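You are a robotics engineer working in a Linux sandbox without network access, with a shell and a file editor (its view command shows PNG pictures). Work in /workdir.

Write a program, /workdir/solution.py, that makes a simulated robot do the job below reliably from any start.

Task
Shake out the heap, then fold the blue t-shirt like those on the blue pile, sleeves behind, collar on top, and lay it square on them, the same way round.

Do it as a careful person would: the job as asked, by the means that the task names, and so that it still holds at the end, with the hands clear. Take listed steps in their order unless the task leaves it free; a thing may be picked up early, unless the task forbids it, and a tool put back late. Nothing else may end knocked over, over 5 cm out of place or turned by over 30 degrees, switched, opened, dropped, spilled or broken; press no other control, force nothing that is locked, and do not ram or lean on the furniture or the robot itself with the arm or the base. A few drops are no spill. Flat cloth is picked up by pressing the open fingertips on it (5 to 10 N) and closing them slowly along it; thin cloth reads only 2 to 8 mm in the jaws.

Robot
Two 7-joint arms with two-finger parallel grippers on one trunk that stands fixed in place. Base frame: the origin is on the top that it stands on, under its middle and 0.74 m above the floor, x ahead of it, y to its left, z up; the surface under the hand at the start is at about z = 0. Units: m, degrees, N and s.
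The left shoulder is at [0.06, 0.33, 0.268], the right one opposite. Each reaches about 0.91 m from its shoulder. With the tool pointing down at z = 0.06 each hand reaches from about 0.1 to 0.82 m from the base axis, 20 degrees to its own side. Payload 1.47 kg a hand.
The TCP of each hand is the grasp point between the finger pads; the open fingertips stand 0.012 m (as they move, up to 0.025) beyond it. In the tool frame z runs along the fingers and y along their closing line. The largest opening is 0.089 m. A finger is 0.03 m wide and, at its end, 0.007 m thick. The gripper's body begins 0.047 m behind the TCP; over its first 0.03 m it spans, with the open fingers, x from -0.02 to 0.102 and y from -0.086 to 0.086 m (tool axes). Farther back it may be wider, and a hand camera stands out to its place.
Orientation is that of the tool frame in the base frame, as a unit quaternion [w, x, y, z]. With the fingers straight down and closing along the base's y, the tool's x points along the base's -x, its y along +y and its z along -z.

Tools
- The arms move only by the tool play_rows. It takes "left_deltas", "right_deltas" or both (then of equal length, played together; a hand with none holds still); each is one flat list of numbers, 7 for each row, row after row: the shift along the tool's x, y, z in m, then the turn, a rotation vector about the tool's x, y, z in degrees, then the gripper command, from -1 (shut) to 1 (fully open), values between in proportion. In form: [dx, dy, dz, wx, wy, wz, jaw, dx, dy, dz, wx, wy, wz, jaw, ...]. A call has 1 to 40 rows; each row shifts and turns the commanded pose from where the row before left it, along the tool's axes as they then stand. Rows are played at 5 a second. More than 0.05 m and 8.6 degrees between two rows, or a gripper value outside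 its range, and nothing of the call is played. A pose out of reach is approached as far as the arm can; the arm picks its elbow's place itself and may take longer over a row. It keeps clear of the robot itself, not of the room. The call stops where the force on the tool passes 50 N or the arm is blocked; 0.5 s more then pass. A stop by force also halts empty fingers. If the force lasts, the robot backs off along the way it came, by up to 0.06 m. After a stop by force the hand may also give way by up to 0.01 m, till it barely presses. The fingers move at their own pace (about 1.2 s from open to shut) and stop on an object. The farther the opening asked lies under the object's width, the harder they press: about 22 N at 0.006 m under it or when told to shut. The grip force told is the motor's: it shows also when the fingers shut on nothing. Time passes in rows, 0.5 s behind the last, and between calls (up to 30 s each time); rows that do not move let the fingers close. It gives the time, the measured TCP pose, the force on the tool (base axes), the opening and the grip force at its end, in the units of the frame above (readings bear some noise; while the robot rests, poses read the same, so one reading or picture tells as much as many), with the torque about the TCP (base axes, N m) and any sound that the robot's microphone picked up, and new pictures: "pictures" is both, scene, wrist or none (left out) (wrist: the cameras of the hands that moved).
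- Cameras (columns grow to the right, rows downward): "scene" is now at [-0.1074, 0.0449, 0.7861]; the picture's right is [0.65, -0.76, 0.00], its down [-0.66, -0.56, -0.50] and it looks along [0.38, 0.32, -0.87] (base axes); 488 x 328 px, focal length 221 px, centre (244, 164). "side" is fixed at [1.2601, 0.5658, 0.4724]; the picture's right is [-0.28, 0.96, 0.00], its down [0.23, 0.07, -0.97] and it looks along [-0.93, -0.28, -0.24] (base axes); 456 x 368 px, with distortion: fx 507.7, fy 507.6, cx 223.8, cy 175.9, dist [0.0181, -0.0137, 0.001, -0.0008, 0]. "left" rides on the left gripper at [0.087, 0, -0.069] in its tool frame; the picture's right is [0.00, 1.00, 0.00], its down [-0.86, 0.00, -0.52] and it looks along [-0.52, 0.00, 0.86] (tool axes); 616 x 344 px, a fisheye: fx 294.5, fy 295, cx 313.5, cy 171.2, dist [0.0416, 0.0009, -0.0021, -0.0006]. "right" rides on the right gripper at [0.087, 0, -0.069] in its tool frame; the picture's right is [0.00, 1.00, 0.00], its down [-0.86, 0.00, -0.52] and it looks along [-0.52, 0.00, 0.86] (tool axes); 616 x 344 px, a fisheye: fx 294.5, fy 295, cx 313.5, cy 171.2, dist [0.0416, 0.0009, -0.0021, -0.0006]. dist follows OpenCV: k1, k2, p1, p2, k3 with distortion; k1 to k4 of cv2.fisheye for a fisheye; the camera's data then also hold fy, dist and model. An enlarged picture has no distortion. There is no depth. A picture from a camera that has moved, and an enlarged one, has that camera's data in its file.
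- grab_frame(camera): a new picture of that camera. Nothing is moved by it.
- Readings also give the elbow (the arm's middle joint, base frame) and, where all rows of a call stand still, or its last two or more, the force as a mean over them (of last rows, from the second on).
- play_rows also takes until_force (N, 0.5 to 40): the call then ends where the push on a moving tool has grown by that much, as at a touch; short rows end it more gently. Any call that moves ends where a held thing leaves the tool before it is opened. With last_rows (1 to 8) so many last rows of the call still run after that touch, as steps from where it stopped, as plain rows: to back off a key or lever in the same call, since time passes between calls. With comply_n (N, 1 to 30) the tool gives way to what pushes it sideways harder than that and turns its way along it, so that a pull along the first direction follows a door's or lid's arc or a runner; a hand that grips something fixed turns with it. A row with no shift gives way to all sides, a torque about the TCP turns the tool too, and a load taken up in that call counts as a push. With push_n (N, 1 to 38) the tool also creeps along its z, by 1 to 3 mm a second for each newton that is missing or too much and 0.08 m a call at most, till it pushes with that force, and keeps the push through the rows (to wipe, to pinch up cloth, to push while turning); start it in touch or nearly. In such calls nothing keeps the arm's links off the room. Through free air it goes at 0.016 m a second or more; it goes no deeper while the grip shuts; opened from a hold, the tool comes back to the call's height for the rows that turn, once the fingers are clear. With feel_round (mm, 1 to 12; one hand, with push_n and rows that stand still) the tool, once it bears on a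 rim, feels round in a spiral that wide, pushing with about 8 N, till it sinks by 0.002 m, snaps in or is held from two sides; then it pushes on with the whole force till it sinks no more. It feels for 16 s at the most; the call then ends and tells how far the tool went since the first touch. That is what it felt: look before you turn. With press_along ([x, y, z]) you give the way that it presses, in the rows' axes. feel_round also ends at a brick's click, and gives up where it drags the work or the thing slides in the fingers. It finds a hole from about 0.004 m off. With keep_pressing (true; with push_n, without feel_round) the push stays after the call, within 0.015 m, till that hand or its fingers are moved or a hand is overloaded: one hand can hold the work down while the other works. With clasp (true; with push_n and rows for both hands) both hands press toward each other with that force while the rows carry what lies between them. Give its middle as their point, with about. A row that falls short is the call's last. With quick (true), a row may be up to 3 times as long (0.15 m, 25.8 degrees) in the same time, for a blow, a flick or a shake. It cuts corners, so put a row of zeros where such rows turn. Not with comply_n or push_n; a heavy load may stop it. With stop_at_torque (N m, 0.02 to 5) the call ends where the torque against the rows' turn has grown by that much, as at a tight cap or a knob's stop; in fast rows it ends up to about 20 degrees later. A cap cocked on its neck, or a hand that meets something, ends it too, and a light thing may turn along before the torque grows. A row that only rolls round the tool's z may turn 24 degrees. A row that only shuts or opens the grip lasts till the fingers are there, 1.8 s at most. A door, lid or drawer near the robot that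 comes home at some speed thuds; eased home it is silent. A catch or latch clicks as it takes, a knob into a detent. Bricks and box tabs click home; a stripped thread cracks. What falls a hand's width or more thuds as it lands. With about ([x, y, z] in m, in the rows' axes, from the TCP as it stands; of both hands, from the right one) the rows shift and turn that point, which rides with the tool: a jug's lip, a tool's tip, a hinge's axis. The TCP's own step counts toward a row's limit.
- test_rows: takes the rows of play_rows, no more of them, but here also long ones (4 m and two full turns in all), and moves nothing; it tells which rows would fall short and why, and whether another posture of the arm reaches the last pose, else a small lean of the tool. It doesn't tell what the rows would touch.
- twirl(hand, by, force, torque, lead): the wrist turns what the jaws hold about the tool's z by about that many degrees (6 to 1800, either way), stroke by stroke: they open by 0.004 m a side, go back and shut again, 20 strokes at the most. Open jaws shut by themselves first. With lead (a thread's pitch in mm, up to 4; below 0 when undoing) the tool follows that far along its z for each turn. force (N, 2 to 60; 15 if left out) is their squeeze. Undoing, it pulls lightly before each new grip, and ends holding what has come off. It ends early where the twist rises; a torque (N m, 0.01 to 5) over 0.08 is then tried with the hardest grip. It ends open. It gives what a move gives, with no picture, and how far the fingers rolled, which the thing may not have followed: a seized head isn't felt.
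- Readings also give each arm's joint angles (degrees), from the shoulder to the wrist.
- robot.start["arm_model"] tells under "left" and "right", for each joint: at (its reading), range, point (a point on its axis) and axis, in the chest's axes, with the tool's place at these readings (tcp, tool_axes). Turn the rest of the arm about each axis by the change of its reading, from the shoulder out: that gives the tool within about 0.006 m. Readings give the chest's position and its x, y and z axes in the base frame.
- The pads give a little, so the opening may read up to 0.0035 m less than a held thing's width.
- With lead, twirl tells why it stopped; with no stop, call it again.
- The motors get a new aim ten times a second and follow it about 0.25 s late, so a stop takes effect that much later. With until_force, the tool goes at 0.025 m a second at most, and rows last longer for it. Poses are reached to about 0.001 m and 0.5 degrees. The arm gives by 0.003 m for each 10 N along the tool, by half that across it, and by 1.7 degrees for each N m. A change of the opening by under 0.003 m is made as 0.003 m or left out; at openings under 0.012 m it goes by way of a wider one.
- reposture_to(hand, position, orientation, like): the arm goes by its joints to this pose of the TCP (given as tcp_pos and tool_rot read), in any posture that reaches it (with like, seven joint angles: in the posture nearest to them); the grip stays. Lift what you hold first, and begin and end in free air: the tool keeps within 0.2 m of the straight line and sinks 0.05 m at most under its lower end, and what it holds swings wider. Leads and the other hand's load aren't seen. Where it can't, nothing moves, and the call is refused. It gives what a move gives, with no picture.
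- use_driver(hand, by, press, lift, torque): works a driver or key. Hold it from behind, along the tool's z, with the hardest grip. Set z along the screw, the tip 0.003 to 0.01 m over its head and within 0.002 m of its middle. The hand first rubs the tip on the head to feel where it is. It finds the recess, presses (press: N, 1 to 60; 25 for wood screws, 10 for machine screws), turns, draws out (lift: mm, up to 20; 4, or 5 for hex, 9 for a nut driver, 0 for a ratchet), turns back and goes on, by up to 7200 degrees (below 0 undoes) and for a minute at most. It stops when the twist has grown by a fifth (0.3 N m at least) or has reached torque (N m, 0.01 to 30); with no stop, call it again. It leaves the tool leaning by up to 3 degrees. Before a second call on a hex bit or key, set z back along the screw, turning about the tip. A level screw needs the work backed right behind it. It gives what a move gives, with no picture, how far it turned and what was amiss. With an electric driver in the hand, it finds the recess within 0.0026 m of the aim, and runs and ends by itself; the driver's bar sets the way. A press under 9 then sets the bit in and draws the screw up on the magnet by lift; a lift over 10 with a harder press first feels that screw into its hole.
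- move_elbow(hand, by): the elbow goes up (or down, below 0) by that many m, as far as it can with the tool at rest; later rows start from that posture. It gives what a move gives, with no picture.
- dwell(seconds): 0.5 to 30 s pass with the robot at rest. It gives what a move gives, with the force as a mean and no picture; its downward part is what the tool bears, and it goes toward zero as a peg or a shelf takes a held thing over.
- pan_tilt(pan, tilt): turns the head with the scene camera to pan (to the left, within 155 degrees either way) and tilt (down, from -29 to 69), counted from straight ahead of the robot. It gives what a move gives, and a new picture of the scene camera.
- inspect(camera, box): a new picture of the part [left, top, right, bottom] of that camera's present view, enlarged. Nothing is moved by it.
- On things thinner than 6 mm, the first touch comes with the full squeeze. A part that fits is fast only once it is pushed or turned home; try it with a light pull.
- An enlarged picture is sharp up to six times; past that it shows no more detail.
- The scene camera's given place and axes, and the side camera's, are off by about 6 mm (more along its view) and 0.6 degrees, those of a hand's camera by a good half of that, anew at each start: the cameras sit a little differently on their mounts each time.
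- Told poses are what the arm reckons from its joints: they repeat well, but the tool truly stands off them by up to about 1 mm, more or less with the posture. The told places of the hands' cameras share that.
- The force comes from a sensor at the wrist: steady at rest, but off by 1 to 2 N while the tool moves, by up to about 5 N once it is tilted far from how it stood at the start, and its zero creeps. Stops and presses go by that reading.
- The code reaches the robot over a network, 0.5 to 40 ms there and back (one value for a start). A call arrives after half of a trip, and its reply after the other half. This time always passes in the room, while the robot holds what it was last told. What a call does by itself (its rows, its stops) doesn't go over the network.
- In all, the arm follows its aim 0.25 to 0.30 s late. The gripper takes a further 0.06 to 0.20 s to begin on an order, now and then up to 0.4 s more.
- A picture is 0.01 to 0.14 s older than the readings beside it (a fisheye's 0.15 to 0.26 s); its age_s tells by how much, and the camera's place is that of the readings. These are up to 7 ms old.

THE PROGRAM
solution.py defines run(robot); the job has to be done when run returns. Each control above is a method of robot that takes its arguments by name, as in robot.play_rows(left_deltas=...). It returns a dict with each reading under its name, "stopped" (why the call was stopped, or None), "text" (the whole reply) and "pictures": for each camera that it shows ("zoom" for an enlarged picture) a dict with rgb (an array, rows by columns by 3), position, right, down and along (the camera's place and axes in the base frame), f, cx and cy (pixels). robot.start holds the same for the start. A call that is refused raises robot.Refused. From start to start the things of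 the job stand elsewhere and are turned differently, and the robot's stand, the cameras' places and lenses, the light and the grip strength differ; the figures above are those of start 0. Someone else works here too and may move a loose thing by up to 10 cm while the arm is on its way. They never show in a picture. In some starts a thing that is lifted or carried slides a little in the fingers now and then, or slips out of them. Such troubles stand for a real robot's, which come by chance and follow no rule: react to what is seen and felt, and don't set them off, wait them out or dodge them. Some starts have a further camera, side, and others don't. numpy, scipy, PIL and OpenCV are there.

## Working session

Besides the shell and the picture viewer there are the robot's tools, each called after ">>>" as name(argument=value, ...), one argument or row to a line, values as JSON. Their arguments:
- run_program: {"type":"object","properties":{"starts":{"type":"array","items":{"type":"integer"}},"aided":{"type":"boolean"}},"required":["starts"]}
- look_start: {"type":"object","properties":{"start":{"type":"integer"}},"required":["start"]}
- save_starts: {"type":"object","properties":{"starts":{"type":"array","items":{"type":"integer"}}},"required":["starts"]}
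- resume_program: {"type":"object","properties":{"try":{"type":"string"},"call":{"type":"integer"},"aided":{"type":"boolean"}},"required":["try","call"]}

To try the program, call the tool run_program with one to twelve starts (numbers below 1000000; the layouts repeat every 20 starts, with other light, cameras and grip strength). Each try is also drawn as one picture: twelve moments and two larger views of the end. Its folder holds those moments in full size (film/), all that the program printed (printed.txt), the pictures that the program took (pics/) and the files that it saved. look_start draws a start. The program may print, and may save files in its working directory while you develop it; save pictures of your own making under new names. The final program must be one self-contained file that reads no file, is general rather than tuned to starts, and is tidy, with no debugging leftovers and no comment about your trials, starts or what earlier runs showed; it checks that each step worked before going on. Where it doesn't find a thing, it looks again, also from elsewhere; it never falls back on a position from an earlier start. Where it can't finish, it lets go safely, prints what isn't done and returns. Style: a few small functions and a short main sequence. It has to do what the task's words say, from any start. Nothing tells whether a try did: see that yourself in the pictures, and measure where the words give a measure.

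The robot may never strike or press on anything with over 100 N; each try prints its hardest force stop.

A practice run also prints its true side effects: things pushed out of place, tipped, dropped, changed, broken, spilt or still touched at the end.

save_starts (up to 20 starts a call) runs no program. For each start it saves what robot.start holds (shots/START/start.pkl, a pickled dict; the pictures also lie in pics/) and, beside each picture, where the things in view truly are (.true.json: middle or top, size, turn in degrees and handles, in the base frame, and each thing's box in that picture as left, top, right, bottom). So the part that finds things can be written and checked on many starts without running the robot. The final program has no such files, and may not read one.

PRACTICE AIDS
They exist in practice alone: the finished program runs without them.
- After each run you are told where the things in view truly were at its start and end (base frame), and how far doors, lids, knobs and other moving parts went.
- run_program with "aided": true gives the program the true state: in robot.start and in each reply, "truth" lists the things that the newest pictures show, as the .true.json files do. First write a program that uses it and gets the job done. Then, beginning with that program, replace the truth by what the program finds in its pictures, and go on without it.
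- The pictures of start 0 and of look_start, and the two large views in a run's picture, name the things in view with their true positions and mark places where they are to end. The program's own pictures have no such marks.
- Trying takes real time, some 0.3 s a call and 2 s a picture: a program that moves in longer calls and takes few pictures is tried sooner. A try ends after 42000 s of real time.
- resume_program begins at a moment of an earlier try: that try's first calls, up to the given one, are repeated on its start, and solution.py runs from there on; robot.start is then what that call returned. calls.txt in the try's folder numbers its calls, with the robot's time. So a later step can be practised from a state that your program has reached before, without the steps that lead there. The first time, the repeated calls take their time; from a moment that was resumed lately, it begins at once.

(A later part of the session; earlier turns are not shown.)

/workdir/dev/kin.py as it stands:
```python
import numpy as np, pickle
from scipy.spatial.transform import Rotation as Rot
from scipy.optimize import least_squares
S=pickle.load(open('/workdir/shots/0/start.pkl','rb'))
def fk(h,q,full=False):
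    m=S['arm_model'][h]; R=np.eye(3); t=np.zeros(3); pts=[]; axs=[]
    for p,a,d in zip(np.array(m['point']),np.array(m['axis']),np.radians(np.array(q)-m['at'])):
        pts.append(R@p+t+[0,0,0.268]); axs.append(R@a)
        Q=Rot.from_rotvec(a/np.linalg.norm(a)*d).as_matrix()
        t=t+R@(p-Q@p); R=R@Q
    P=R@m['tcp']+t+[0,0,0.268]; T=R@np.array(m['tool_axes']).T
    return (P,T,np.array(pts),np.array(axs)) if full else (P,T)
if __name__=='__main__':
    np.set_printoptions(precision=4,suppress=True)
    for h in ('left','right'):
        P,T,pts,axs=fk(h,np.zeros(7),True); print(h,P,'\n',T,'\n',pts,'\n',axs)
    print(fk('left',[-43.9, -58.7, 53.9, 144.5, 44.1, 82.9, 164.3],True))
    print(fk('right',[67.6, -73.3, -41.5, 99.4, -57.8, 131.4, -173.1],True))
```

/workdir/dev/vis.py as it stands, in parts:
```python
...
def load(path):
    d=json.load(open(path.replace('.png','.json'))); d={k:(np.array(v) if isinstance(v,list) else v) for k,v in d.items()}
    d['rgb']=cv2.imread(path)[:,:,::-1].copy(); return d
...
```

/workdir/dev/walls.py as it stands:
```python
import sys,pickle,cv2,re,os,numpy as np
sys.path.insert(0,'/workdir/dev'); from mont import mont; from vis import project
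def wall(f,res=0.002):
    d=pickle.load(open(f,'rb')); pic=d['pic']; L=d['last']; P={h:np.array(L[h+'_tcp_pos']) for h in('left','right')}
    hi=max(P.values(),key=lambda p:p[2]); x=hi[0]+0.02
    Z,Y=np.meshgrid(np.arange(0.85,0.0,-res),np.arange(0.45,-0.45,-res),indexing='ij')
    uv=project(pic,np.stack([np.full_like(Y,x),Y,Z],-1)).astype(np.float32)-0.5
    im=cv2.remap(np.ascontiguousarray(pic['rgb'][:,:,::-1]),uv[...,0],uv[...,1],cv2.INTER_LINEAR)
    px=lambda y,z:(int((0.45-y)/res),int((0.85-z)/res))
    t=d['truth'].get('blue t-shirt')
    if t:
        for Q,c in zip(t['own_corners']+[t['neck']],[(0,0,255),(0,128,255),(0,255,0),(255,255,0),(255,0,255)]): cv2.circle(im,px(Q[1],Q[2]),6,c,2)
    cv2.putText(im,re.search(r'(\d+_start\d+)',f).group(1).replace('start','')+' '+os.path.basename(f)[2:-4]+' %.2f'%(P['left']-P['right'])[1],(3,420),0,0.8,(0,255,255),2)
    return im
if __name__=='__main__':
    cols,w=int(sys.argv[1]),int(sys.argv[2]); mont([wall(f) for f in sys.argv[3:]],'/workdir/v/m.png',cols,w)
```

View /workdir/v/a.png

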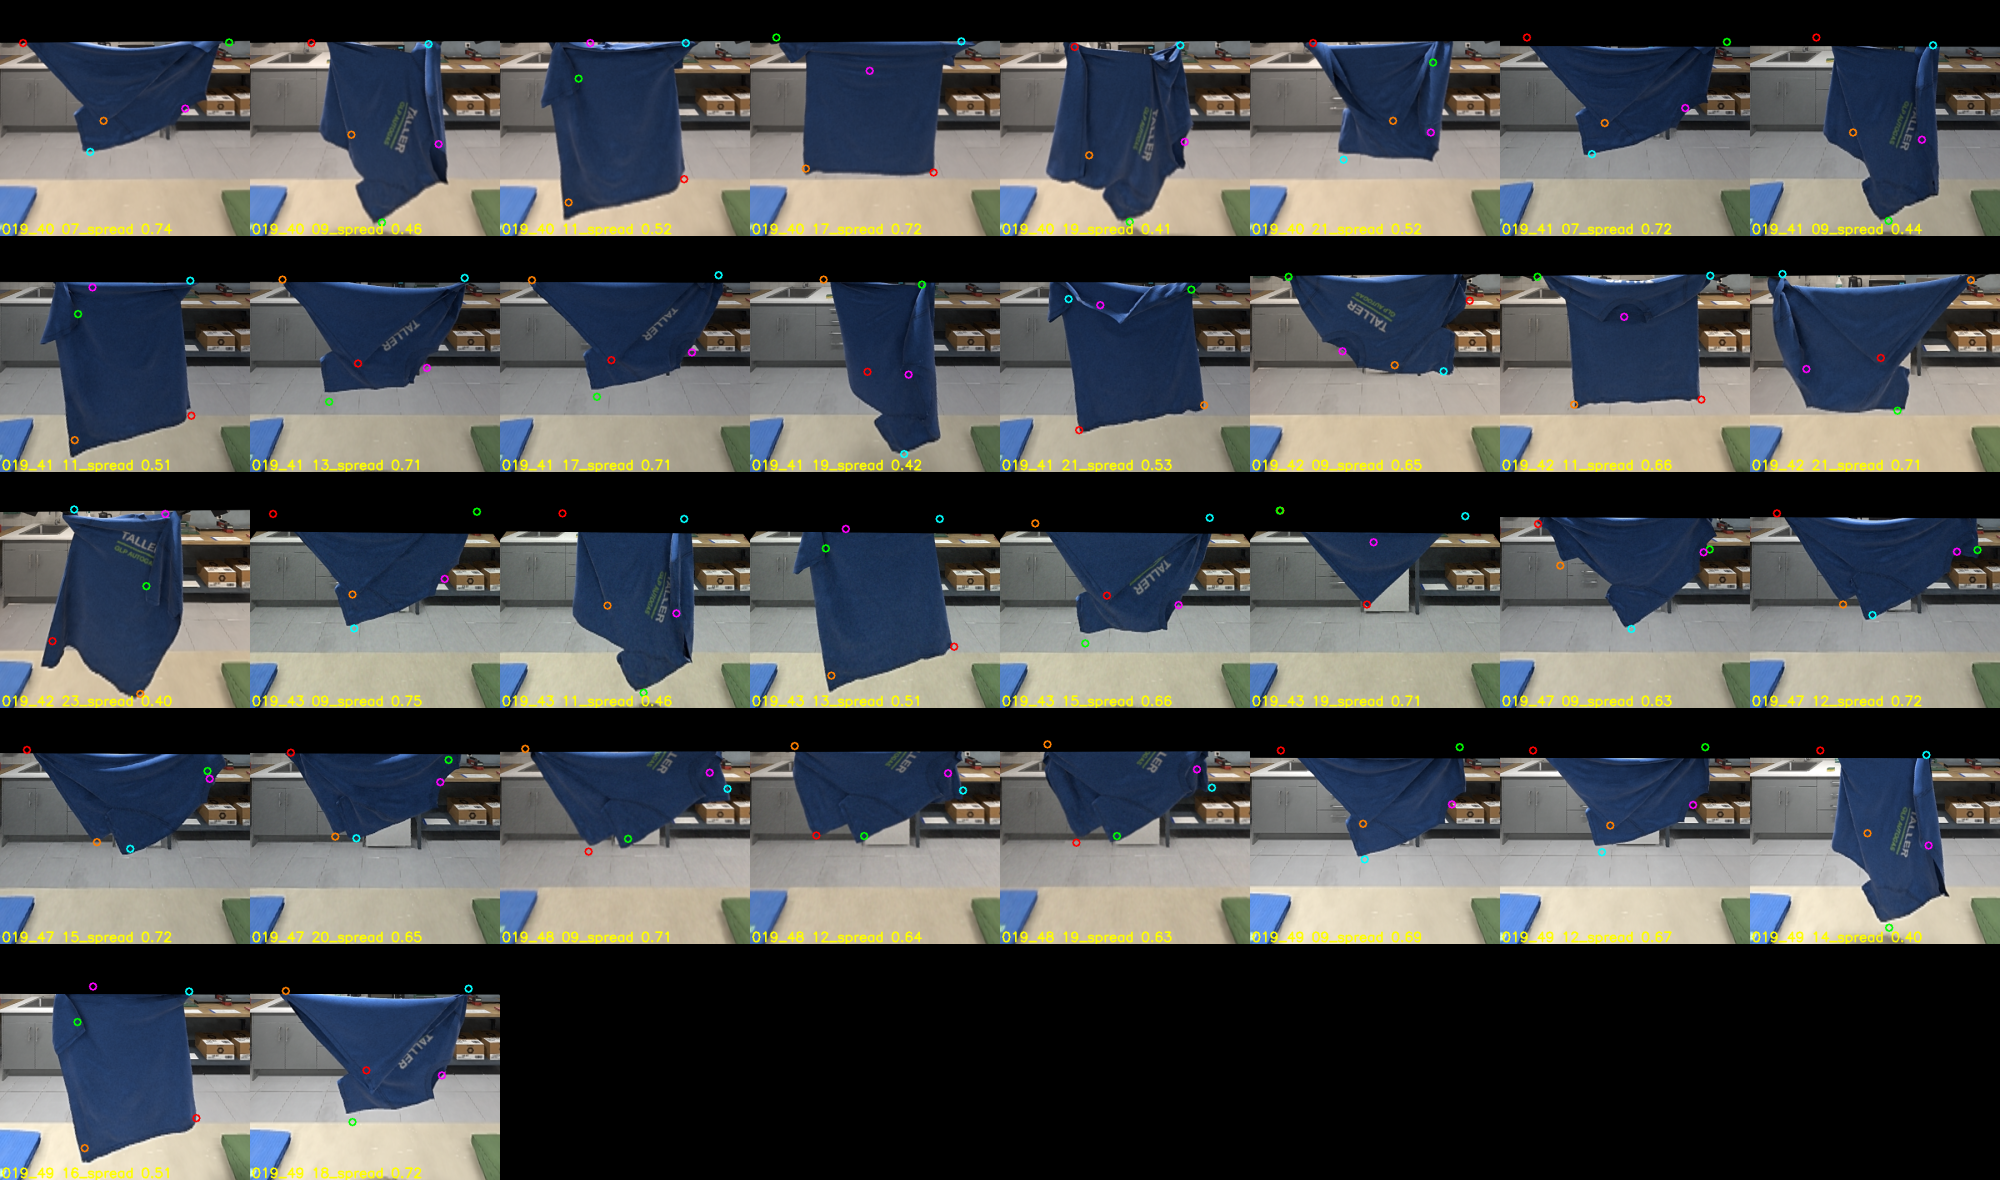

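View /workdir/v/b.png

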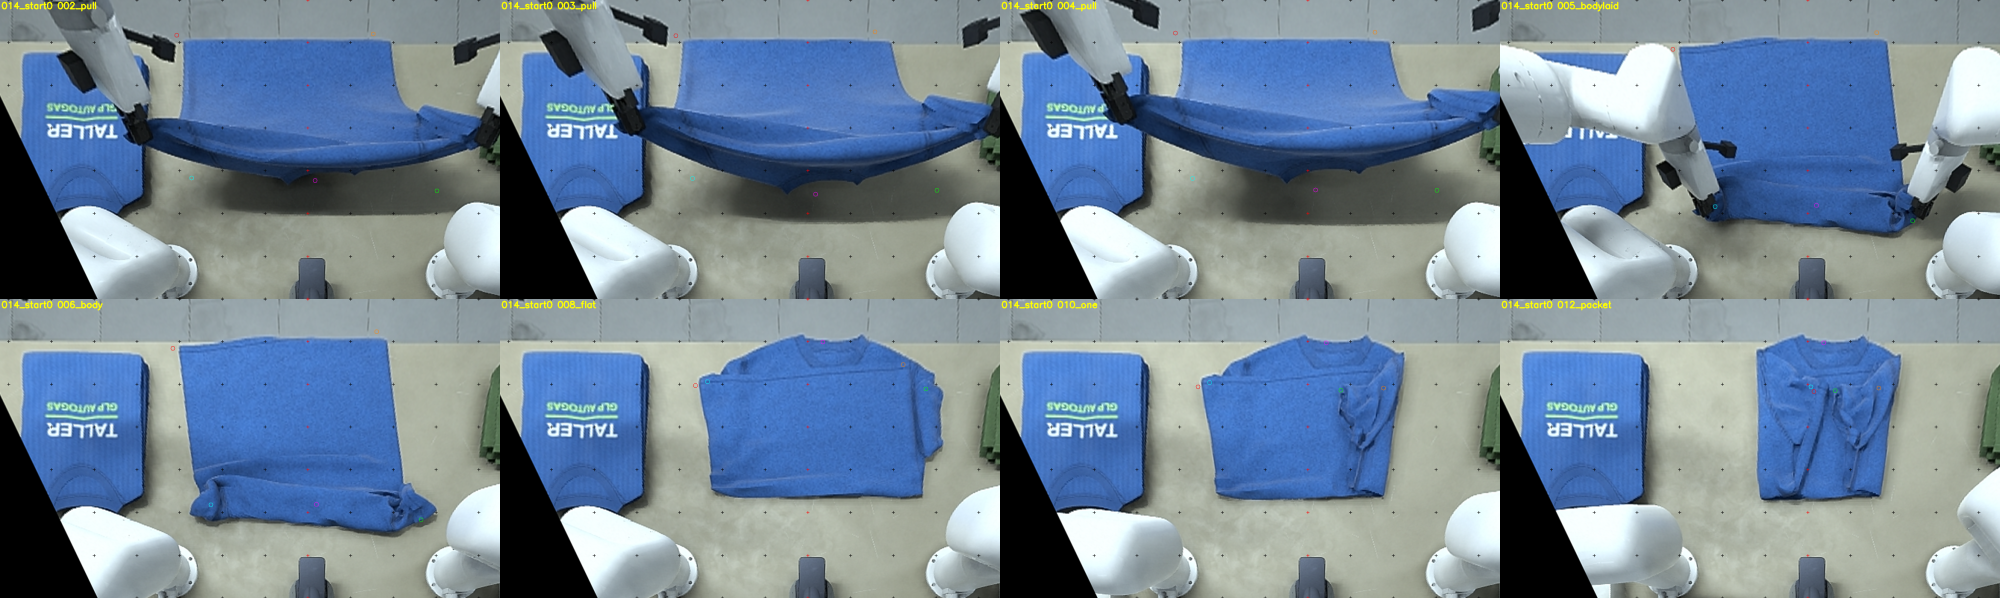

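```bash
cd /workdir; ls runs/011_start0/*.pkl runs/012_start1/*.pkl | xargs -n1 basename | tr '\n' ' '; python dev/orth.py 4 500 runs/010_start0/s00[356]*.pkl runs/012_start1/s00[2356]*.pkl runs/011_start0/s006*.pkl; cp v/m.png v/a.png; python dev/walls.py 3 330 runs/01[012]_start*/s*hemhold.pkl; cp v/m.png v/b.png; cat dev/fold.py | head -80; which gcc g++ cc clang; nproc; python -c "import numba" 
```

```text
s001_first.pkl s002_hemlaid.pkl s003_hem.pkl s004_hemhold.pkl s005_drawn.pkl s006_before.pkl s007_before.pkl s008_before.pkl s009_before.pkl s010_end.pkl s001_first.pkl s002_hemlaid.pkl s003_hem.pkl s004_hemhold.pkl s005_drawn.pkl s006_flat.pkl s007_spread.pkl s008_sleeve.pkl s009_onefold.pkl s010_pulled.pkl s011_turning.pkl s012_turned.pkl s013_end.pkl s014_endzoom.pkl TIP = 0.0245
def wrist_reach(h, p, R):
    z = R.apply([0, 0, 1]); d = p - 0.2467 * z - [0.06, 0.33 * SIDE[h], 0.268]; a = d @ z
    return np.hypot(a, np.linalg.norm(d - a * z) - 0.076)

def tip_pose(h, p, yaw, jaw=None, pitch=0.0, radial=True):
    """Fingertips at p; leans as little as the reach allows, radially or about the closing line only."""
    p = np.array(p, float); az = np.radians(azimuth(h, p))
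    for lean in np.arange(0, 76, 2.0):
        R = Rot.from_rotvec(np.array([np.sin(az), -np.cos(az), 0]) * np.radians(lean)) * tool(yaw, pitch) if radial else tool(yaw, pitch + lean)
        q = p - TIP * R.apply([0, 0, 1]) + [0, 0, 0 if radial else 0.012 * np.sin(np.radians(lean))]
        if wrist_reach(h, q, R) < 0.625: break
    return (q, R, jaw)

def tip(b, h): return b.pos(h) + TIP * b.rot(h).apply([0, 0, 1])

def nip(b, spots, width=0.055, z=0.0, above=0.09):
    at = lambda dz: {h: (lambda t: (t[0] + [0, 0, dz], t[1], jaw_for(width)))(tip_pose(h, [*xy, z], yaw, radial=False)) for h, (xy, yaw) in spots.items()}
    b.fast(at(above), dict(at(0.035), step=0.04), dict(at(0.008), step=0.02))
    for attempt in range(3):
        try:
            b.go(at(0), {h: (None, None, -1) for h in spots}); break
        except Stop as e:
            if "left the tool" not in str(e): raise
    b.say("nipped")
    return all(b.width(h) > 0.0015 for h in spots)

def let_go(b, hands, width=0.05, rise=0.08):
    b.go({h: (None, None, jaw_for(width)) for h in hands}); b.fast({h: (b.pos(h) + [0, 0, rise],) for h in hands}, step=0.04)

def aside(b):
    b.fast({h: ([0.42, 0.45 * SIDE[h], 0.33], tool(-30 * SIDE[h]), jaw_for(0.055)) for h in HANDS}, step=0.1, turn=20)

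def points(m): return np.c_[GX[m], GY[m]]
def cloth(pic, y_max=0.335, z=0.004):
    m = blue(top_view(pic, z)) & (GX < 0.63) & (GY < y_max) & (GY > -0.5)
    return ndimage.binary_fill_holes(largest(ndimage.binary_opening(m, iterations=1)))

def lay_hem(b):
    half = (b.pos("left") - b.pos("right"))[1] / 2
    b.fast(dict(both(0.49, half, 0.53, 35), n=6), dict(both(0.49, half, 0.50, 30), n=2), dict(both(0.45, half, 0.42, 20), n=3), both(0.31, half - 0.02, 0.24, 0), both(0.27, 0.19, 0.07, 0), step=0.05)
    look(b, "hemlaid"); let_go(b, HANDS); aside(b)

def pick_hem(b):
    P = points(cloth(look(b, "hem"))); c = {h: P[np.argmax(P @ [1, 0.6 * SIDE[h]])] for h in HANDS}
    u = c["left"] - c["right"]; span = np.linalg.norm(u); u /= span; n = np.array([u[1], -u[0]]); a = np.degrees(np.arctan2(n[1], n[0])); log("hem", c["left"], c["right"], span)
    nip(b, {h: (c[h] - 0.014 * n - 0.018 * u * SIDE[h], a - 90 * SIDE[h]) for h in HANDS})
    return span / 2 - 0.018

def hem_pose(x, z, half, y0, pitch=None):
    pitch = np.interp(z, [0.3, 0.8], [0, 70]) if pitch is None else pitch
    return {h: tip_pose(h, [x, y0 + half * SIDE[h], z], -90 * SIDE[h], pitch=pitch) for h in HANDS}

def lay_out(b, half, y0, x_land):
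    P = lambda x, z: hem_pose(x, z, half, y0)
    b.fast({h: (b.pos(h) + [0, 0, 0.08],) for h in HANDS}, P(0.42, 0.4), P(0.40, 0.80))
    b.fast(P(0.40, 0.70), P(0.40, 0.82), P(0.40, 0.82), P(0.40, 0.70), P(0.40, 0.82), P(0.40, 0.82), dict(P(0.40, 0.80), n=5), step=0.13); b.snap("hemhold"); b.say("hemhold")
    b.fast(dict(P(x_land, 0.76), step=0.04), dict(P(x_land, 0.76), n=2), P(x_land + 0.04, 0.60), P(0.50, 0.38), P(0.66, 0.20), dict(P(0.80, 0.09), step=0.04), step=0.06)
    Q = points(cloth(look(b, "drawn"))); x_top = np.mean([Q[abs(Q[:, 1] - y0 - s * 0.075) < 0.025, 0].min() for s in (1, -1)]); log("top", x_top)
    x_hem = x_top + 0.055; x_fold = x_top + 0.36
    b.go(P(x_fold + 0.08, 0.19), P(x_fold - 0.04, 0.23), P(x_fold - 0.18, 0.13), P(x_hem + 0.02, 0.035), P(x_hem + 0.014, 0.006))
    let_go(b, HANDS); aside(b); return x_top

def arc(b, ends, yaws, lift=0.8, n=8, z=0.012):
    p0 = {h: tip(b, h)[:2] for h in ends}; legs = []
    for a in np.linspace(0, np.pi, n + 1)[1:]:
        t = (1 - np.cos(a)) / 2
        legs.append({h: tip_pose(h, [*(p0[h] + (e - p0[h]) * t), z * t + lift * np.linalg.norm(e - p0[h]) / 2 * np.sin(a)], yaws[h]) for h, e in ends.items()})
    b.go(*legs)

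def turn_over(b, h, line, s, yaw, z_end=0.016, dx=0.0):
    p = tip(b, h); r = abs(p[1] - line)
    def at(u): return tip_pose(h, [p[0] + dx * (u + 1) / 2, line - s * u * r, r * (0.5 * (1 - abs(u)) + 0.4 * np.sqrt(1 - u * u)) + np.interp(u, [-1, 1], [p[2], z_end])], yaw)
    b.go(*[{h: at(-np.cos(a))} for a in np.linspace(0, np.pi, 7)[1:]])

def fold_sleeve(b, h, m, x_top, y0):
    s = SIDE[h]; Q = points(m); S = Q[Q[:, 0] < x_top + 0.28]; t = S[np.argmax(S @ [0, s])]; log("sleeve", t)
    nip(b, {h: (t - [0, 0.02 * s], 0)}); turn_over(b, h, y0 + s * 0.138, s, 0); let_go(b, [h])

def fold_corner(b, h, m, x_top, y0):
2which: no gcc in (/usr/local/sbin:/usr/local/bin:/usr/sbin:/usr/bin:/sbin:/bin)
which: no g++ in (/usr/local/sbin:/usr/local/bin:/usr/sbin:/usr/bin:/sbin:/bin)
which: no cc in (/usr/local/sbin:/usr/local/bin:/usr/sbin:/usr/bin:/sbin:/bin)
which: no clang in (/usr/local/sbin:/usr/local/bin:/usr/sbin:/usr/bin:/sbin:/bin)
Traceback (most recent call last):
  File "<string>", line 1, in <module>
    import numba
ModuleNotFoundError: No module named 'numba'
```

View /workdir/v/a.png

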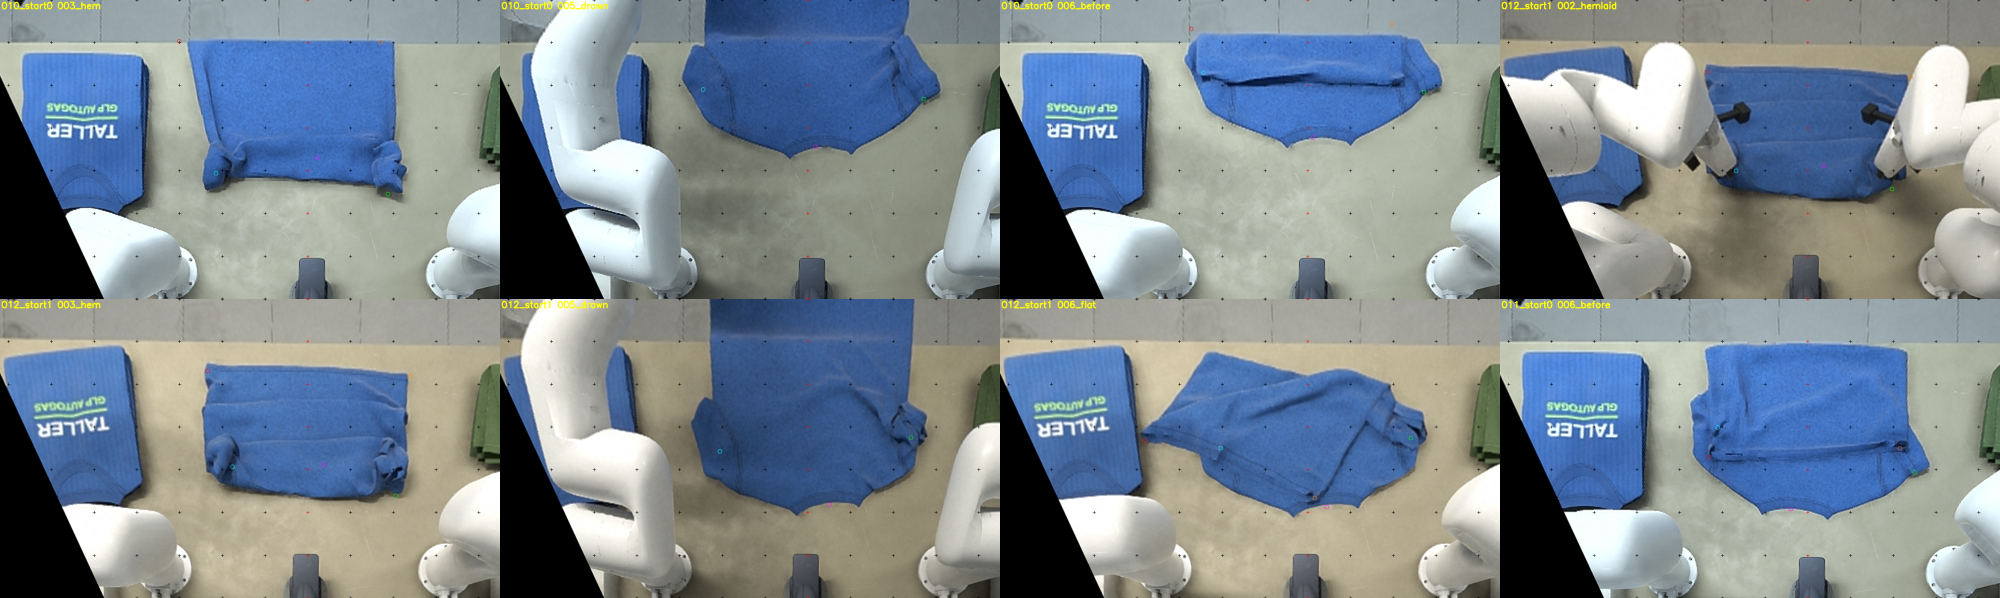

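View /workdir/v/b.png

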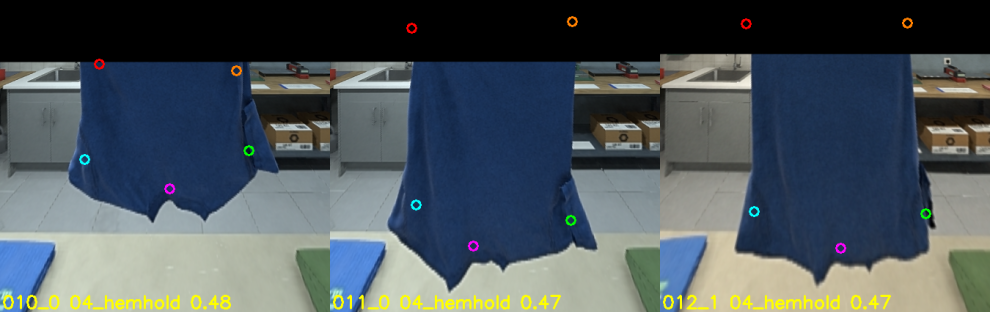

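```bash
cd /workdir; head -c 1500 runs/019_start46/calls.txt; echo; grep -n "push_n" runs/019_start46/calls.txt | cut -c1-260 | tail -8; echo; grep -E "nipped|pinch|press" runs/014_start0/log.txt runs/017_start0/log.txt | cut -c1-260; sed -n 1,70p dev/packet.py
```

```text
1 4.3 s reposture_to
2 7.0 s reposture_to
3 8.2 s pan_tilt
4 10.4 s play_rows
5 10.4 s inspect
6 13.0 s play_rows
7 13.0 s inspect
8 14.3 s play_rows
9 14.3 s grab_frame
10 15.4 s play_rows
11 17.5 s play_rows
12 17.6 s inspect
13 20.8 s play_rows
14 23.6 s play_rows
15 26.8 s play_rows
16 30.4 s play_rows
17 30.5 s grab_frame
18 35.2 s play_rows
19 35.2 s inspect
20 38.0 s play_rows
21 41.0 s play_rows
22 43.4 s play_rows
23 46.7 s play_rows
24 50.4 s play_rows
25 50.4 s grab_frame
26 54.3 s play_rows
27 54.3 s inspect
28 56.5 s play_rows
29 62.6 s play_rows
30 66.0 s play_rows
31 69.3 s play_rows
32 70.1 s play_rows
33 72.0 s play_rows
34 72.0 s grab_frame
35 76.0 s play_rows
36 77.8 s play_rows
37 79.6 s play_rows
38 79.6 s inspect
39 82.2 s play_rows
40 84.9 s play_rows
41 87.7 s play_rows
42 91.4 s play_rows
43 92.4 s play_rows
44 94.3 s play_rows
45 94.3 s grab_frame
46 96.9 s play_rows
47 101.5 s play_rows
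48 101.5 s inspect
49 104.7 s play_rows
50 109.2 s play_rows
51 109.3 s inspect
52 112.5 s play_rows
53 117.1 s play_rows
54 117.1 s inspect
55 118.9 s play_rows
56 120.0 s play_rows
57 121.8 s play_rows
58 121.8 s inspect
59 124.2 s play_rows
60 130.3 s play_rows
61 132.6 s play_rows
62 133.8 s play_rows
63 135.2 s play_rows
64 135.2 s inspect
65 137.6 s play_rows
66 140.4 s play_rows
67 142.8 s play_rows
68 144.2 s play_rows
69 145.6 s play_rows
70 145.7 s inspect
71 148.1 s play_rows
72 150.4 s play_rows
73 152.5 s play_rows
74 153.8 s play_rows
75 155.4 s play_ro

runs/014_start0/log.txt:[nipped] t=73.0 wall=299 
runs/014_start0/log.txt:[nipped] t=93.8 wall=623 
runs/014_start0/log.txt:[nipped] t=108.4 wall=796 
runs/014_start0/log.txt:[nipped] t=122.8 wall=979 
runs/017_start0/log.txt:[nipped] t=124.7 wall=99 
runs/017_start0/log.txt:   snap 3 nipped own [[0.477, -0.013, 0.039], [0.483, -0.167, 0.019], [0.479, -0.066, 0.021], [0.488, -0.008, 0.018]] neck [0.592, -0.038, 0.002] open 0.32 top 0.047
runs/017_start0/log.txt:   snap 4 nipped own [[0.477, -0.013, 0.039], [0.483, -0.167, 0.019], [0.479, -0.066, 0.021], [0.488, -0.008, 0.018]] neck [0.592, -0.038, 0.002] open 0.32 top 0.047
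TIP = 0.0245
def wrist_reach(h, p, R):
    z = R.apply([0, 0, 1]); d = p - 0.2467 * z - [0.06, 0.33 * SIDE[h], 0.268]; a = d @ z
    return np.hypot(a, np.linalg.norm(d - a * z) - 0.076)

def tilt(lean):
    return Rot.from_rotvec([lean[1], -lean[0], 0], degrees=True)

def at(h, p, yaw, lean=(0, 0), width=None):
    p = np.array(p, float); az = np.radians(azimuth(h, p)); out = np.array([np.cos(az), np.sin(az)]); best = None
    for extra in sorted(range(-45, 81), key=abs):
        R = tilt(np.add(lean, extra * out)) * tool(yaw); q = p - TIP * R.apply([0, 0, 1]); r = wrist_reach(h, q, R)
        miss = max(r - 0.632, 0.165 - r)
        if best is None or miss < best[0]: best = (miss, q, R)
        if miss < 0: break
    return (*best[1:], None if width is None else jaw_for(width))

def tip(b, h): return b.pos(h) + TIP * b.rot(h).apply([0, 0, 1])

class Frame:
    def __init__(s, origin, yaw):
        s.o = np.array([*origin, 0.0]); s.yaw = yaw; s.R = Rot.from_euler("z", yaw, degrees=True).as_matrix()
    def world(s, u, v, z): return s.o + np.stack(np.broadcast_arrays(u, v, z), -1) @ s.R.T
    def local(s, p): return (p - s.o) @ s.R

def travel(b, goals):
    """Legs to the goals that bow round each hand's own shoulder."""
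    mid = {}
    for h, (p, R, *jaw) in goals.items():
        axis = np.array([0.06, 0.33 * SIDE[h]]); a, c = b.pos(h), np.array(p, float); m = (a + c) / 2
        m[:2] = axis + (m[:2] - axis) * (np.linalg.norm(a[:2] - axis) + np.linalg.norm(c[:2] - axis)) / 2 / np.linalg.norm(m[:2] - axis)
        mid[h] = (m, b.rot(h) * Rot.from_rotvec((b.rot(h).inv() * R).as_rotvec() / 2), *jaw)
    return dict(mid, step=0.1, turn=20), dict(goals, step=0.08, turn=20)

def nip(b, spots, width=0.04, above=0.09, push=None):
    """spots: hand -> (xy, yaw[, lean])"""
    for attempt in range(2):
        def over(dz):
            poses = {}
            for h, (xy, yaw, *lean) in spots.items():
                q, R, jaw = at(h, [*xy, dz], yaw, *lean, width=width)
                poses[h] = (q + [0, 0, 0.013 * abs(R.apply([1, 0, 0])[2]) + 0.4 * width * abs(R.apply([0, 1, 0])[2])], R, jaw)
            return poses
        b.fast(*travel(b, over(above)), dict(over(0.035), step=0.04), dict(over(0.012 if push else 0.008), step=0.02))
        for k in range(3):
            try:
                if push:
                    if k == 0: b.go(over(0.006)); b.go({h: () for h in spots} | {"n": 2}, {h: (None, None, -1) for h in spots} | {"n": 2}, push_n=push)
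                    else: b.go({h: (None, None, -1) for h in spots})
                else: b.go(over(0), {h: (None, None, -1) for h in spots})
                break
            except Stop as e:
                if "left the tool" not in str(e): raise
        b.say("nipped")
        spots = {h: s for h, s in spots.items() if b.width(h) < 0.001}; width += 0.02; above = 0.04
        if not spots: return
        b.go({h: (b.pos(h) + [0, 0, 0.03],) for h in spots})
    raise Stop("nothing in the jaws")

def let_go(b, hands, width=0.045, rise=0.12):
    b.go({h: (None, None, jaw_for(width)) for h in hands})
    back = {h: b.pos(h) - 0.04 * b.rot(h).apply([0, 0, 1]) for h in hands}
    b.fast(dict({h: (p,) for h, p in back.items()}, step=0.02), {h: (p + [0, 0, rise - 0.04],) for h, p in back.items()})

def aside(b, hands=HANDS, wide=False):
    b.fast(*travel(b, {h: ([0.15, 0.68, 0.33], tool(45)) if h == "left" and wide else ([0.42, 0.45 * SIDE[h], 0.33], tool(-15 * SIDE[h])) for h in hands}))

def points(m): return np.c_[GX[m], GY[m]]
def cloth(pic, y_max=0.335, z=0.004):
    m = blue(top_view(pic, z)) & (GX < 0.66) & (GY < y_max) & (GY > -0.5)
```

```bash
cd /workdir; sed -n 70,140p dev/packet.py; grep -A2 "nipped\]" runs/014_start0/log.txt runs/017_start0/log.txt | cut -c1-250; grep "^pinch" runs/019_start46/log.txt | cut -c1-200; cat runs/019_start46/printed.txt | head -30; cat dev/mock.py
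```

```text
    m = blue(top_view(pic, z)) & (GX < 0.66) & (GY < y_max) & (GY > -0.5)
    return ndimage.binary_fill_holes(largest(ndimage.binary_opening(m, iterations=1)))

def pair(x, half, z, yaw, y=0.0, n=1, lean=0):
    return dict({h: at(h, [x, y + half * SIDE[h], z], yaw * SIDE[h], (lean, 0)) for h in HANDS}, n=n)

def lay_body(b):
    half = min((b.pos("left") - b.pos("right"))[1] / 2, 0.30); z = 0.2
    b.fast(dict(both(0.58, half, 0.50, 40), n=5), dict(both(0.60, half, 0.38, 25), n=3), pair(0.42, half, 0.25, -45, n=4), pair(0.26, half, z, -45, n=4, lean=-25), pair(0.26, half, z, -45, lean=-25))
    for k in range(3):
        P = points(cloth(look(b, "pull"))); far = max(P[abs(P[:, 1] - y) < 0.02, 0].max() for y in (-0.15, 0.15)); log("far", far)
        if far < 0.592: break
        z += 0.03; b.go(pair(0.26, half, z, -45, lean=-25))
    b.fast(pair(0.215, half - 0.02, 0.12, -45, n=3, lean=-30), pair(0.19, 0.24, 0.035, -45, n=3, lean=-25)); look(b, "bodylaid"); let_go(b, HANDS, 0.06); aside(b)

def take_sides(b, below=0.28):
    P = points(cloth(look(b, "body"))); c = {h: P[np.argmax(P @ [1, 0.6 * SIDE[h]])] for h in HANDS}
    u = c["left"] - c["right"]; span = np.linalg.norm(u); u /= span; n = np.array([-u[1], u[0]]); a = np.degrees(np.arctan2(-n[1], -n[0])); log("hem", c["left"], c["right"], span)
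    if span < 0.42: raise Stop("hem")
    spots = {}
    for h in HANDS:
        D = P - c[h]; side = (D[abs(D @ n - below + 0.04) < 0.01] @ u * SIDE[h]).max()
        spots[h] = (c[h] + below * n + (side - 0.014) * u * SIDE[h], a - 90 * SIDE[h])
    nip(b, spots)
    return np.linalg.norm(tip(b, "left") - tip(b, "right")) / 2

Y0 = -0.02
def lay_doubled(b, half):
    P = lambda x, z, n=1: pair(x, half, z, -90, Y0, n)
    b.fast({h: (b.pos(h) + [0, 0, 0.1],) for h in HANDS}, P(0.42, 0.46), step=0.07)
    b.fast(P(0.42, 0.39), P(0.42, 0.51), P(0.42, 0.39), P(0.42, 0.51), P(0.42, 0.45, 3), step=0.13); b.snap("doubled"); b.say("doubled")
    b.fast(P(0.64, 0.40, 5), P(0.65, 0.26, 3), P(0.45, 0.13, 5), P(0.30, 0.04, 4), P(0.245, 0.008, 3))
    let_go(b, HANDS); aside(b)

def collar(m):
    far = np.where(m.any(0), np.where(m, GX, -9).max(0), np.nan); k = int(0.07 / RES)
    notch = np.minimum(np.roll(far, k) - far, np.roll(far, -k) - far); notch[~(notch < 0.06)] = -1
    c = np.argmax(notch + 0.5 * np.nan_to_num(far, nan=-9)); tips = []
    for j in (c - k, c + k):
        w = np.arange(j - 12, j + 13); w = w[far[w] >= np.nanmax(far[w]) - 0.0021]; tips.append([far[w].max(), GY[0, w].mean()])
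    return np.array(tips)

def edge_at(P, x, s): return s * (s * P[abs(P[:, 0] - x) < 0.008, 1]).max()
def near_at(P, y): return P[abs(P[:, 1] - y) < 0.012, 0].min()

def fold_side(b, h, P, top, centre):
    s = SIDE[h]; o = OTHER[h]; x = {h: near_at(P, centre + 0.19 * s) + 0.03, o: top[0] - 0.17}
    y = {g: edge_at(P, x[g], s) - 0.012 * s for g in HANDS}; line = {h: centre + 0.148 * s, o: (top[1] + centre) / 2 + 0.148 * s}
    yaw = {h: -180 * s, o: 0}; yaw[h] = 0; apart = {h: 12, o: -10}; log("side", h, x, y, line)
    nip(b, {g: ((x[g], y[g]), yaw[g], (apart[g], 0)) for g in HANDS}); legs = []
    for a in np.linspace(0, np.pi, 10)[1:]:
        t = (1 - np.cos(a)) / 2
        legs.append({g: at(g, [x[g], y[g] + 2 * (line[g] - y[g]) * t, 0.024 * t + 0.6 * abs(line[g] - y[g]) * np.sin(a)], yaw[g], (apart[g], s * 25 * t)) for g in HANDS})
    b.go(*legs); look(b, "over"); let_go(b, HANDS, 0.04); aside(b)

def fold_sides(b):
    m = cloth(look(b, "flat")); P = points(m); top = collar(m).mean(0); x = near_at(P, top[1]); centre = (edge_at(P, x + 0.04, 1) + edge_at(P, x + 0.04, -1)) / 2
    log("collar", collar(m), "near", x, "centre", centre)
    fold_side(b, "right", P, top, centre); fold_side(b, "left", points(cloth(look(b, "one"))), top, centre)

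def place(b, F):
    m = cloth(look(b, "packet"), z=0.010); P = points(m); x = near_at(P, P[:, 1].mean()); ys = {h: edge_at(P, x + 0.04, SIDE[h]) - 0.035 * SIDE[h] for h in HANDS}
    xs = {h: near_at(P, ys[h]) for h in HANDS}
    length = collar(m)[:, 0].mean() - x; log("packet", xs, ys, length)
    nip(b, {h: ((xs[h] + 0.016, ys[h]), 90 - 8 * SIDE[h], (14, 0)) for h in HANDS}, 0.05, push=8)
    b.snap("nipped", "left"); b.snap("nipped", "right")
    half = np.linalg.norm((tip(b, "left") - tip(b, "right"))[:2]) / 2; log("half", half)
    def Q(u, v, z, n=1, back=0, side=25): return dict({h: at(h, F.world(u, v + half * SIDE[h], z), F.yaw + 90, (-back, 0) if h == "left" else (0, side)) for h in HANDS}, n=n)
    v = (ys["left"] + ys["right"]) / 2 - F.o[1]
    b.fast({h: (b.pos(h) + [0.02, 0, 0.08],) for h in HANDS}, Q(0.26, v, 0.42, 7, 0, 10), Q(0.26, v, 0.44, 2, 0, 10)); b.snap("hanging"); b.say("hanging")
    b.fast(Q(0.22, 0.143, 0.46, 10), Q(0.22, 0.143, 0.46, 3)); b.say("hanging"); b.snap("hanging", "side")
runs/014_start0/log.txt:[nipped] t=73.0 wall=299 
runs/014_start0/log.txt-    left p=[0.312, 0.2574, 0.0272] w=0.0044 F=[1.3, -0.4, 6.1] q=[42, -14, -32, 171, -19, 22, -59] 
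runs/014_start0/log.txt-    right p=[0.3244, -0.1989, 0.0269] w=0.004 F=[-0.7, 0.7, 6.4] q=[5, -6, 23, 165, 7, 21, -71]
--
runs/014_start0/log.txt:[nipped] t=93.8 wall=623 
runs/014_start0/log.txt-    left p=[0.4457, -0.2936, 0.0301] w=0.0024 F=[0.4, 0.7, 2.9] q=[57, 65, -2, 51, 12, 58, 50] 
runs/014_start0/log.txt-    right p=[0.2698, -0.2521, 0.0291] w=0.002 F=[0.0, 1.6, 7.2] q=[-9, -22, 42, 174, 23, 30, 8]
--
runs/014_start0/log.txt:[nipped] t=108.4 wall=796 
runs/014_start0/log.txt-    left p=[0.2639, 0.2009, 0.0295] w=0.0032 F=[1.2, 2.4, 8.1] q=[16, -18, 24, 174, 2, 23, 37] 
runs/014_start0/log.txt-    right p=[0.4481, 0.2296, 0.0312] w=0.0068 F=[-0.9, -0.4, 6.1] q=[41, 66, 26, 51, -17, 72, 60]
--
runs/014_start0/log.txt:[nipped] t=122.8 wall=979 
runs/014_start0/log.txt-    left p=[0.2488, 0.0765, 0.0315] w=0.0084 F=[0.5, 5.0, 26.9] q=[-13, -9, 72, 160, 22, 24, 128] 
runs/014_start0/log.txt-    right p=[0.2542, -0.1468, 0.0327] w=0.0052 F=[1.9, -1.0, 10.0] q=[-2, -18, 46, 169, 62, 30, -103]
--
runs/017_start0/log.txt:[nipped] t=124.7 wall=99 
runs/017_start0/log.txt-    left p=[0.241, 0.0753, 0.0308] w=0.008 F=[1.0, -0.4, 9.0] q=[-11, -20, 84, 166, 28, 13, 129] 
runs/017_start0/log.txt-    right p=[0.2498, -0.1336, 0.032] w=0.006 F=[-0.6, 2.1, 8.5] q=[14, -17, 44, 174, 2, 14, -43]
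pinch t=23.6 w=0.0597,0.0106 ->True
pinch t=41.0 w=0.0053,0.0091 ->True
pinch t=62.6 w=0.0046,0.0046 ->True
pinch t=84.9 w=0.0046,0.008 ->True
pinch t=130.3 w=0.0034,0.0 ->False
pinch t=140.4 w=0.0,0.0 ->False
pinch t=150.4 w=0.0,0.0 ->False
pinch t=161.3 w=0.0,0.0597 ->False
pinch t=174.0 w=0.008,0.0597 ->True
Not done yet: the fingers close on nothing.
"""kinematic dry run: python dev/mock.py prog.py [start.pkl-like last state]"""
import sys,pickle,numpy as np,os
sys.path.insert(0,'/workdir/dev')
from scipy.spatial.transform import Rotation as Rot
from scipy.optimize import least_squares
import kin
LO=np.array([-360,-117,-360,-11,-360,-97,-360.]);HI=np.array([360,120,360,225,360,180,360.])
def segd(a,b,c,d):
    t=np.linspace(0,1,8)[:,None]; P=a+(b-a)*t; Q=c+(d-c)*t
    return np.linalg.norm(P[:,None]-Q[None],axis=2).min()
class Refused(Exception): pass
class Mock:
    Refused=Refused
    def __init__(s,last,pics):
        s.q={h:np.array(last[h+'_joint angles'],float) for h in('left','right')}; s.t=last['time']; s.pics=pics; s.n=0
        s.p={h:np.array(last[h+'_tcp_pos']) for h in s.q}; s.R={h:Rot.from_quat(np.roll(last[h+'_tool_rot'],-1)) for h in s.q}
        s.w={h:last[h+'_grip_width'] for h in s.q}; s.start=s.out(); s.start['pictures']=last.get('pictures',{})
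    def out(s,**k):
        o=dict(time=round(s.t,1),stopped=None,text='',pictures={})
        for h in s.q:
            o.update({h+'_tcp_pos':s.p[h].round(4).tolist(),h+'_tool_rot':np.roll(s.R[h].as_quat(),1).tolist(),h+'_grip_width':s.w[h],h+'_force':[0,0,0],h+'_torque':[0,0,0],h+'_joint angles':s.q[h].tolist()})
        o.update(k); return o
    def ik(s,h,p,R,q0):
        def f(q):
            P,T=kin.fk(h,q); return np.r_[(P-p)*100,(Rot.from_matrix(T)*R.inv()).as_rotvec()*30,(q-q0)*0.0005,q[2]*0.002]
        r=least_squares(f,q0,method='lm',max_nfev=300); return r.x,np.linalg.norm(r.fun[:6])/100
    def play_rows(s,left_deltas=None,right_deltas=None,quick=False,pictures=None,**kw):
        D={h:np.reshape(d,(-1,7)) for h,d in(('left',left_deltas),('right',right_deltas)) if d is not None}; n=len(next(iter(D.values()))); s.n+=1; W={}
        def warn(k,v,big=True):
            if k not in W or (v>W[k][0] if big else v<W[k][0]): W[k]=(round(float(v),3),i)
        for i in range(n):
            for h,d in D.items():
                r=d[i]; k=3 if quick else 1
                if np.linalg.norm(r[:3])>0.05*k+1e-9 or np.linalg.norm(r[3:6])>8.6*k+1e-9 and (np.linalg.norm(r[3:5])>1e-6 or abs(r[5])>24): raise Refused(f'row {r}')
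                s.p[h]=s.p[h]+s.R[h].apply(r[:3]); s.R[h]=s.R[h]*Rot.from_rotvec(r[3:6],degrees=True); s.w[h]=max(0.005,(r[6]+1)*0.0445)
                q,e=s.ik(h,s.p[h],s.R[h],s.q[h]); dq=abs(q-s.q[h]).max(); s.q[h]=q
                if e>0.003: warn(h+' short',e)
                if dq>42: warn(h+' dq',dq)
                ex=kin.fk(h,q,True)[2][3][0]
                if ex<-0.125: warn(h+' elbow x',ex,False)
                if q[3]>177: warn(h+' J4',q[3])
                if abs(q[6])>175: warn(h+' J7',abs(q[6]))
            A={}
            for h in s.q:
                P,T,pts,_=kin.fk(h,s.q[h],True); A[h]=[(pts[0]*[1,1,0],pts[0],.063),(pts[0],pts[3],.055),(pts[3],pts[5],.05),(pts[5],pts[6],.045),(pts[6],P-T[:,2]*.08,.045),(P-T[:,2]*.06-T[:,1]*.065,P-T[:,2]*.06+T[:,1]*.065,.022),(P-T[:,2]*.07,P-T[:,2]*.07+T[:,0]*.09,.022),(P-T[:,2]*.05,P+T[:,2]*.01,.016)]
            d=min(segd(a,b,c,e)-r-t for a,b,r in A['left'] for c,e,t in A['right'])
            if d<0.04: warn('gap',d,False)
        s.t+=n*0.2+0.5
        if W: print(f'call {s.n} t={s.t:.1f} rows {n}',W,{h:s.p[h].round(2).tolist() for h in D})
        return s.out()
    def reposture_to(s,hand,position,orientation,like=None):
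        s.p[hand]=np.array(position); s.R[hand]=Rot.from_quat(np.roll(orientation,-1)); s.q[hand],_=s.ik(hand,s.p[hand],s.R[hand],np.array(like)); s.t+=4; return s.out()
    def pic(s): return s.out(pictures={'scene':s.pics(s)})
    def grab_frame(s,camera): return s.pic()
    def inspect(s,camera,box): return s.pic()
    def pan_tilt(s,pan,tilt): return s.pic()
    def dwell(s,seconds): s.t+=seconds; return s.out()
def synth(polys,base):
    import cv2,vis
    pic=dict(base); im=np.zeros_like(base['rgb']); im[:]=(170,165,140)
    for P in polys:
        P=np.array(P,float); P=np.c_[P,np.zeros(len(P))] if P.shape[1]==2 else P
        cv2.fillPoly(im,[np.round((vis.project(pic,P)-.5)*16).astype(np.int32)],(60,100,180),shift=4)
    pic['rgb']=im; return pic
```

```bash
cd /workdir; cat dev/t14.py | head -30; ls runs/007_start0/*.pkl runs/007_start12/*.pkl runs/005_start0/*.pkl | xargs -n1 basename | tr '\n' ' '; python - <<'E'
import pickle
d=pickle.load(open('runs/019_start40/s007_spread.pkl','rb')); print(d['truth']['blue t-shirt']); print(d['pic']['position'],d['pic']['f'])
E
```

```text
import sys,pickle,glob,numpy as np
sys.path.insert(0,'/workdir/dev')
exec(''.join(open(f'/workdir/src/{n}.py').read() for n in('a_rig','b_see','c_unfold','d_fold')))
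class R:
    def __init__(s,last): s.start=last
def rig_of(f):
    S=pickle.load(open(f,'rb')); r=Rig(R(S['last'])); r.picture=lambda *a,**k:S['pic']; r.S=S; return r
r3=lambda v:np.round(v,3).tolist()
if __name__=='__main__':
  for d in sorted(glob.glob('/workdir/runs/018_*')):
    r=rig_of(d+'/s003_main.pkl'); t=r.S['truth']['folded blue t-shirt']; s=stack_in(r.S['pic'],0.035)
    print(d[-7:],r3(s.centre-t['centre'][:2]),round(s.yaw-t['yaw']+90,1),r3([s.length,s.width]),r3((s.logo-s.centre)@axes(s.yaw)),round((s.way-s.yaw)%360,1),r3(far_edge(rig_of(d+'/s005_main.pkl').S['pic'])))
  for f in sorted(glob.glob('/workdir/runs/007_*/*spread.pkl')):
    r=rig_of(f); r.pile=s; r.table_edge=0.6; z=r.tip('left')[2]
    points,printed=hanging(r,HANDS); lowest=farthest(points,[0,-1]); corners={h:farthest(points,[0.6*SIDE[h],-1]) for h in HANDS}
    blue=is_blue(sample(r.S['pic'],np.insert(WALL,0,r.tip('left')[0],axis=-1))); m=np.zeros(blue.shape,bool); m[tuple(np.round((points-WALL[0,0])/0.004).astype(int).T)]=1
    span=(r.now['left_tcp_pos'][1]-r.now['right_tcp_pos'][1])/0.93
    print(f[18:-11],kind_of_hold(span,z-lowest[1],lowest,corners),r3([span,r.span(),z-lowest[1],lowest[0]]),r3(corners['left']-corners['right']),(m&~blue).sum())
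s001_tip.pkl s002_pre_right.pkl s003_pinched.pkl s004_hang.pkl s005_shaken.pkl s006_tip.pkl s007_pre_left.pkl s008_pinched.pkl s009_hang.pkl s010_shaken.pkl s011_tip.pkl s012_pre_right.pkl s013_pinched.pkl s014_raised.pkl s015_taut.pkl s016_diag.pkl s017_diag.pkl s018_diaglaid.pkl s019_diaglaid.pkl s020_released.pkl s021_pre_left.pkl s022_raised.pkl s023_taut.pkl s024_two.pkl s025_laid2.pkl s026_laid2.pkl s001_heap.pkl s002_hang.pkl s003_tip.pkl s004_spread.pkl s005_flap.pkl s006_released.pkl s007_spread.pkl s001_heap.pkl s002_hang.pkl s003_tip.pkl s004_spread.pkl s005_flap.pkl s006_released.pkl s007_spread.pkl s008_over.pkl s009_dragged.pkl s010_free.pkl s011_free.pkl s012_above.pkl {'name': 'blue t-shirt', 'centre': [0.427, -0.01, 0.584], 'corners': [[0.405, 0.371, 0.715], [0.401, -0.374, 0.706], [0.432, -0.358, 0.704], [0.434, 0.356, 0.726]], 'top_z': 0.753, 'own_corners': [[0.405, 0.368, 0.696], [0.424, 0.077, 0.415], [0.402, -0.374, 0.697], [0.429, 0.126, 0.304]], 'lies_open': 0.13, 'neck': [0.423, -0.217, 0.458]}
[-7.70246000e-02 -4.73744353e-04  7.97148752e-01] 202.1
```

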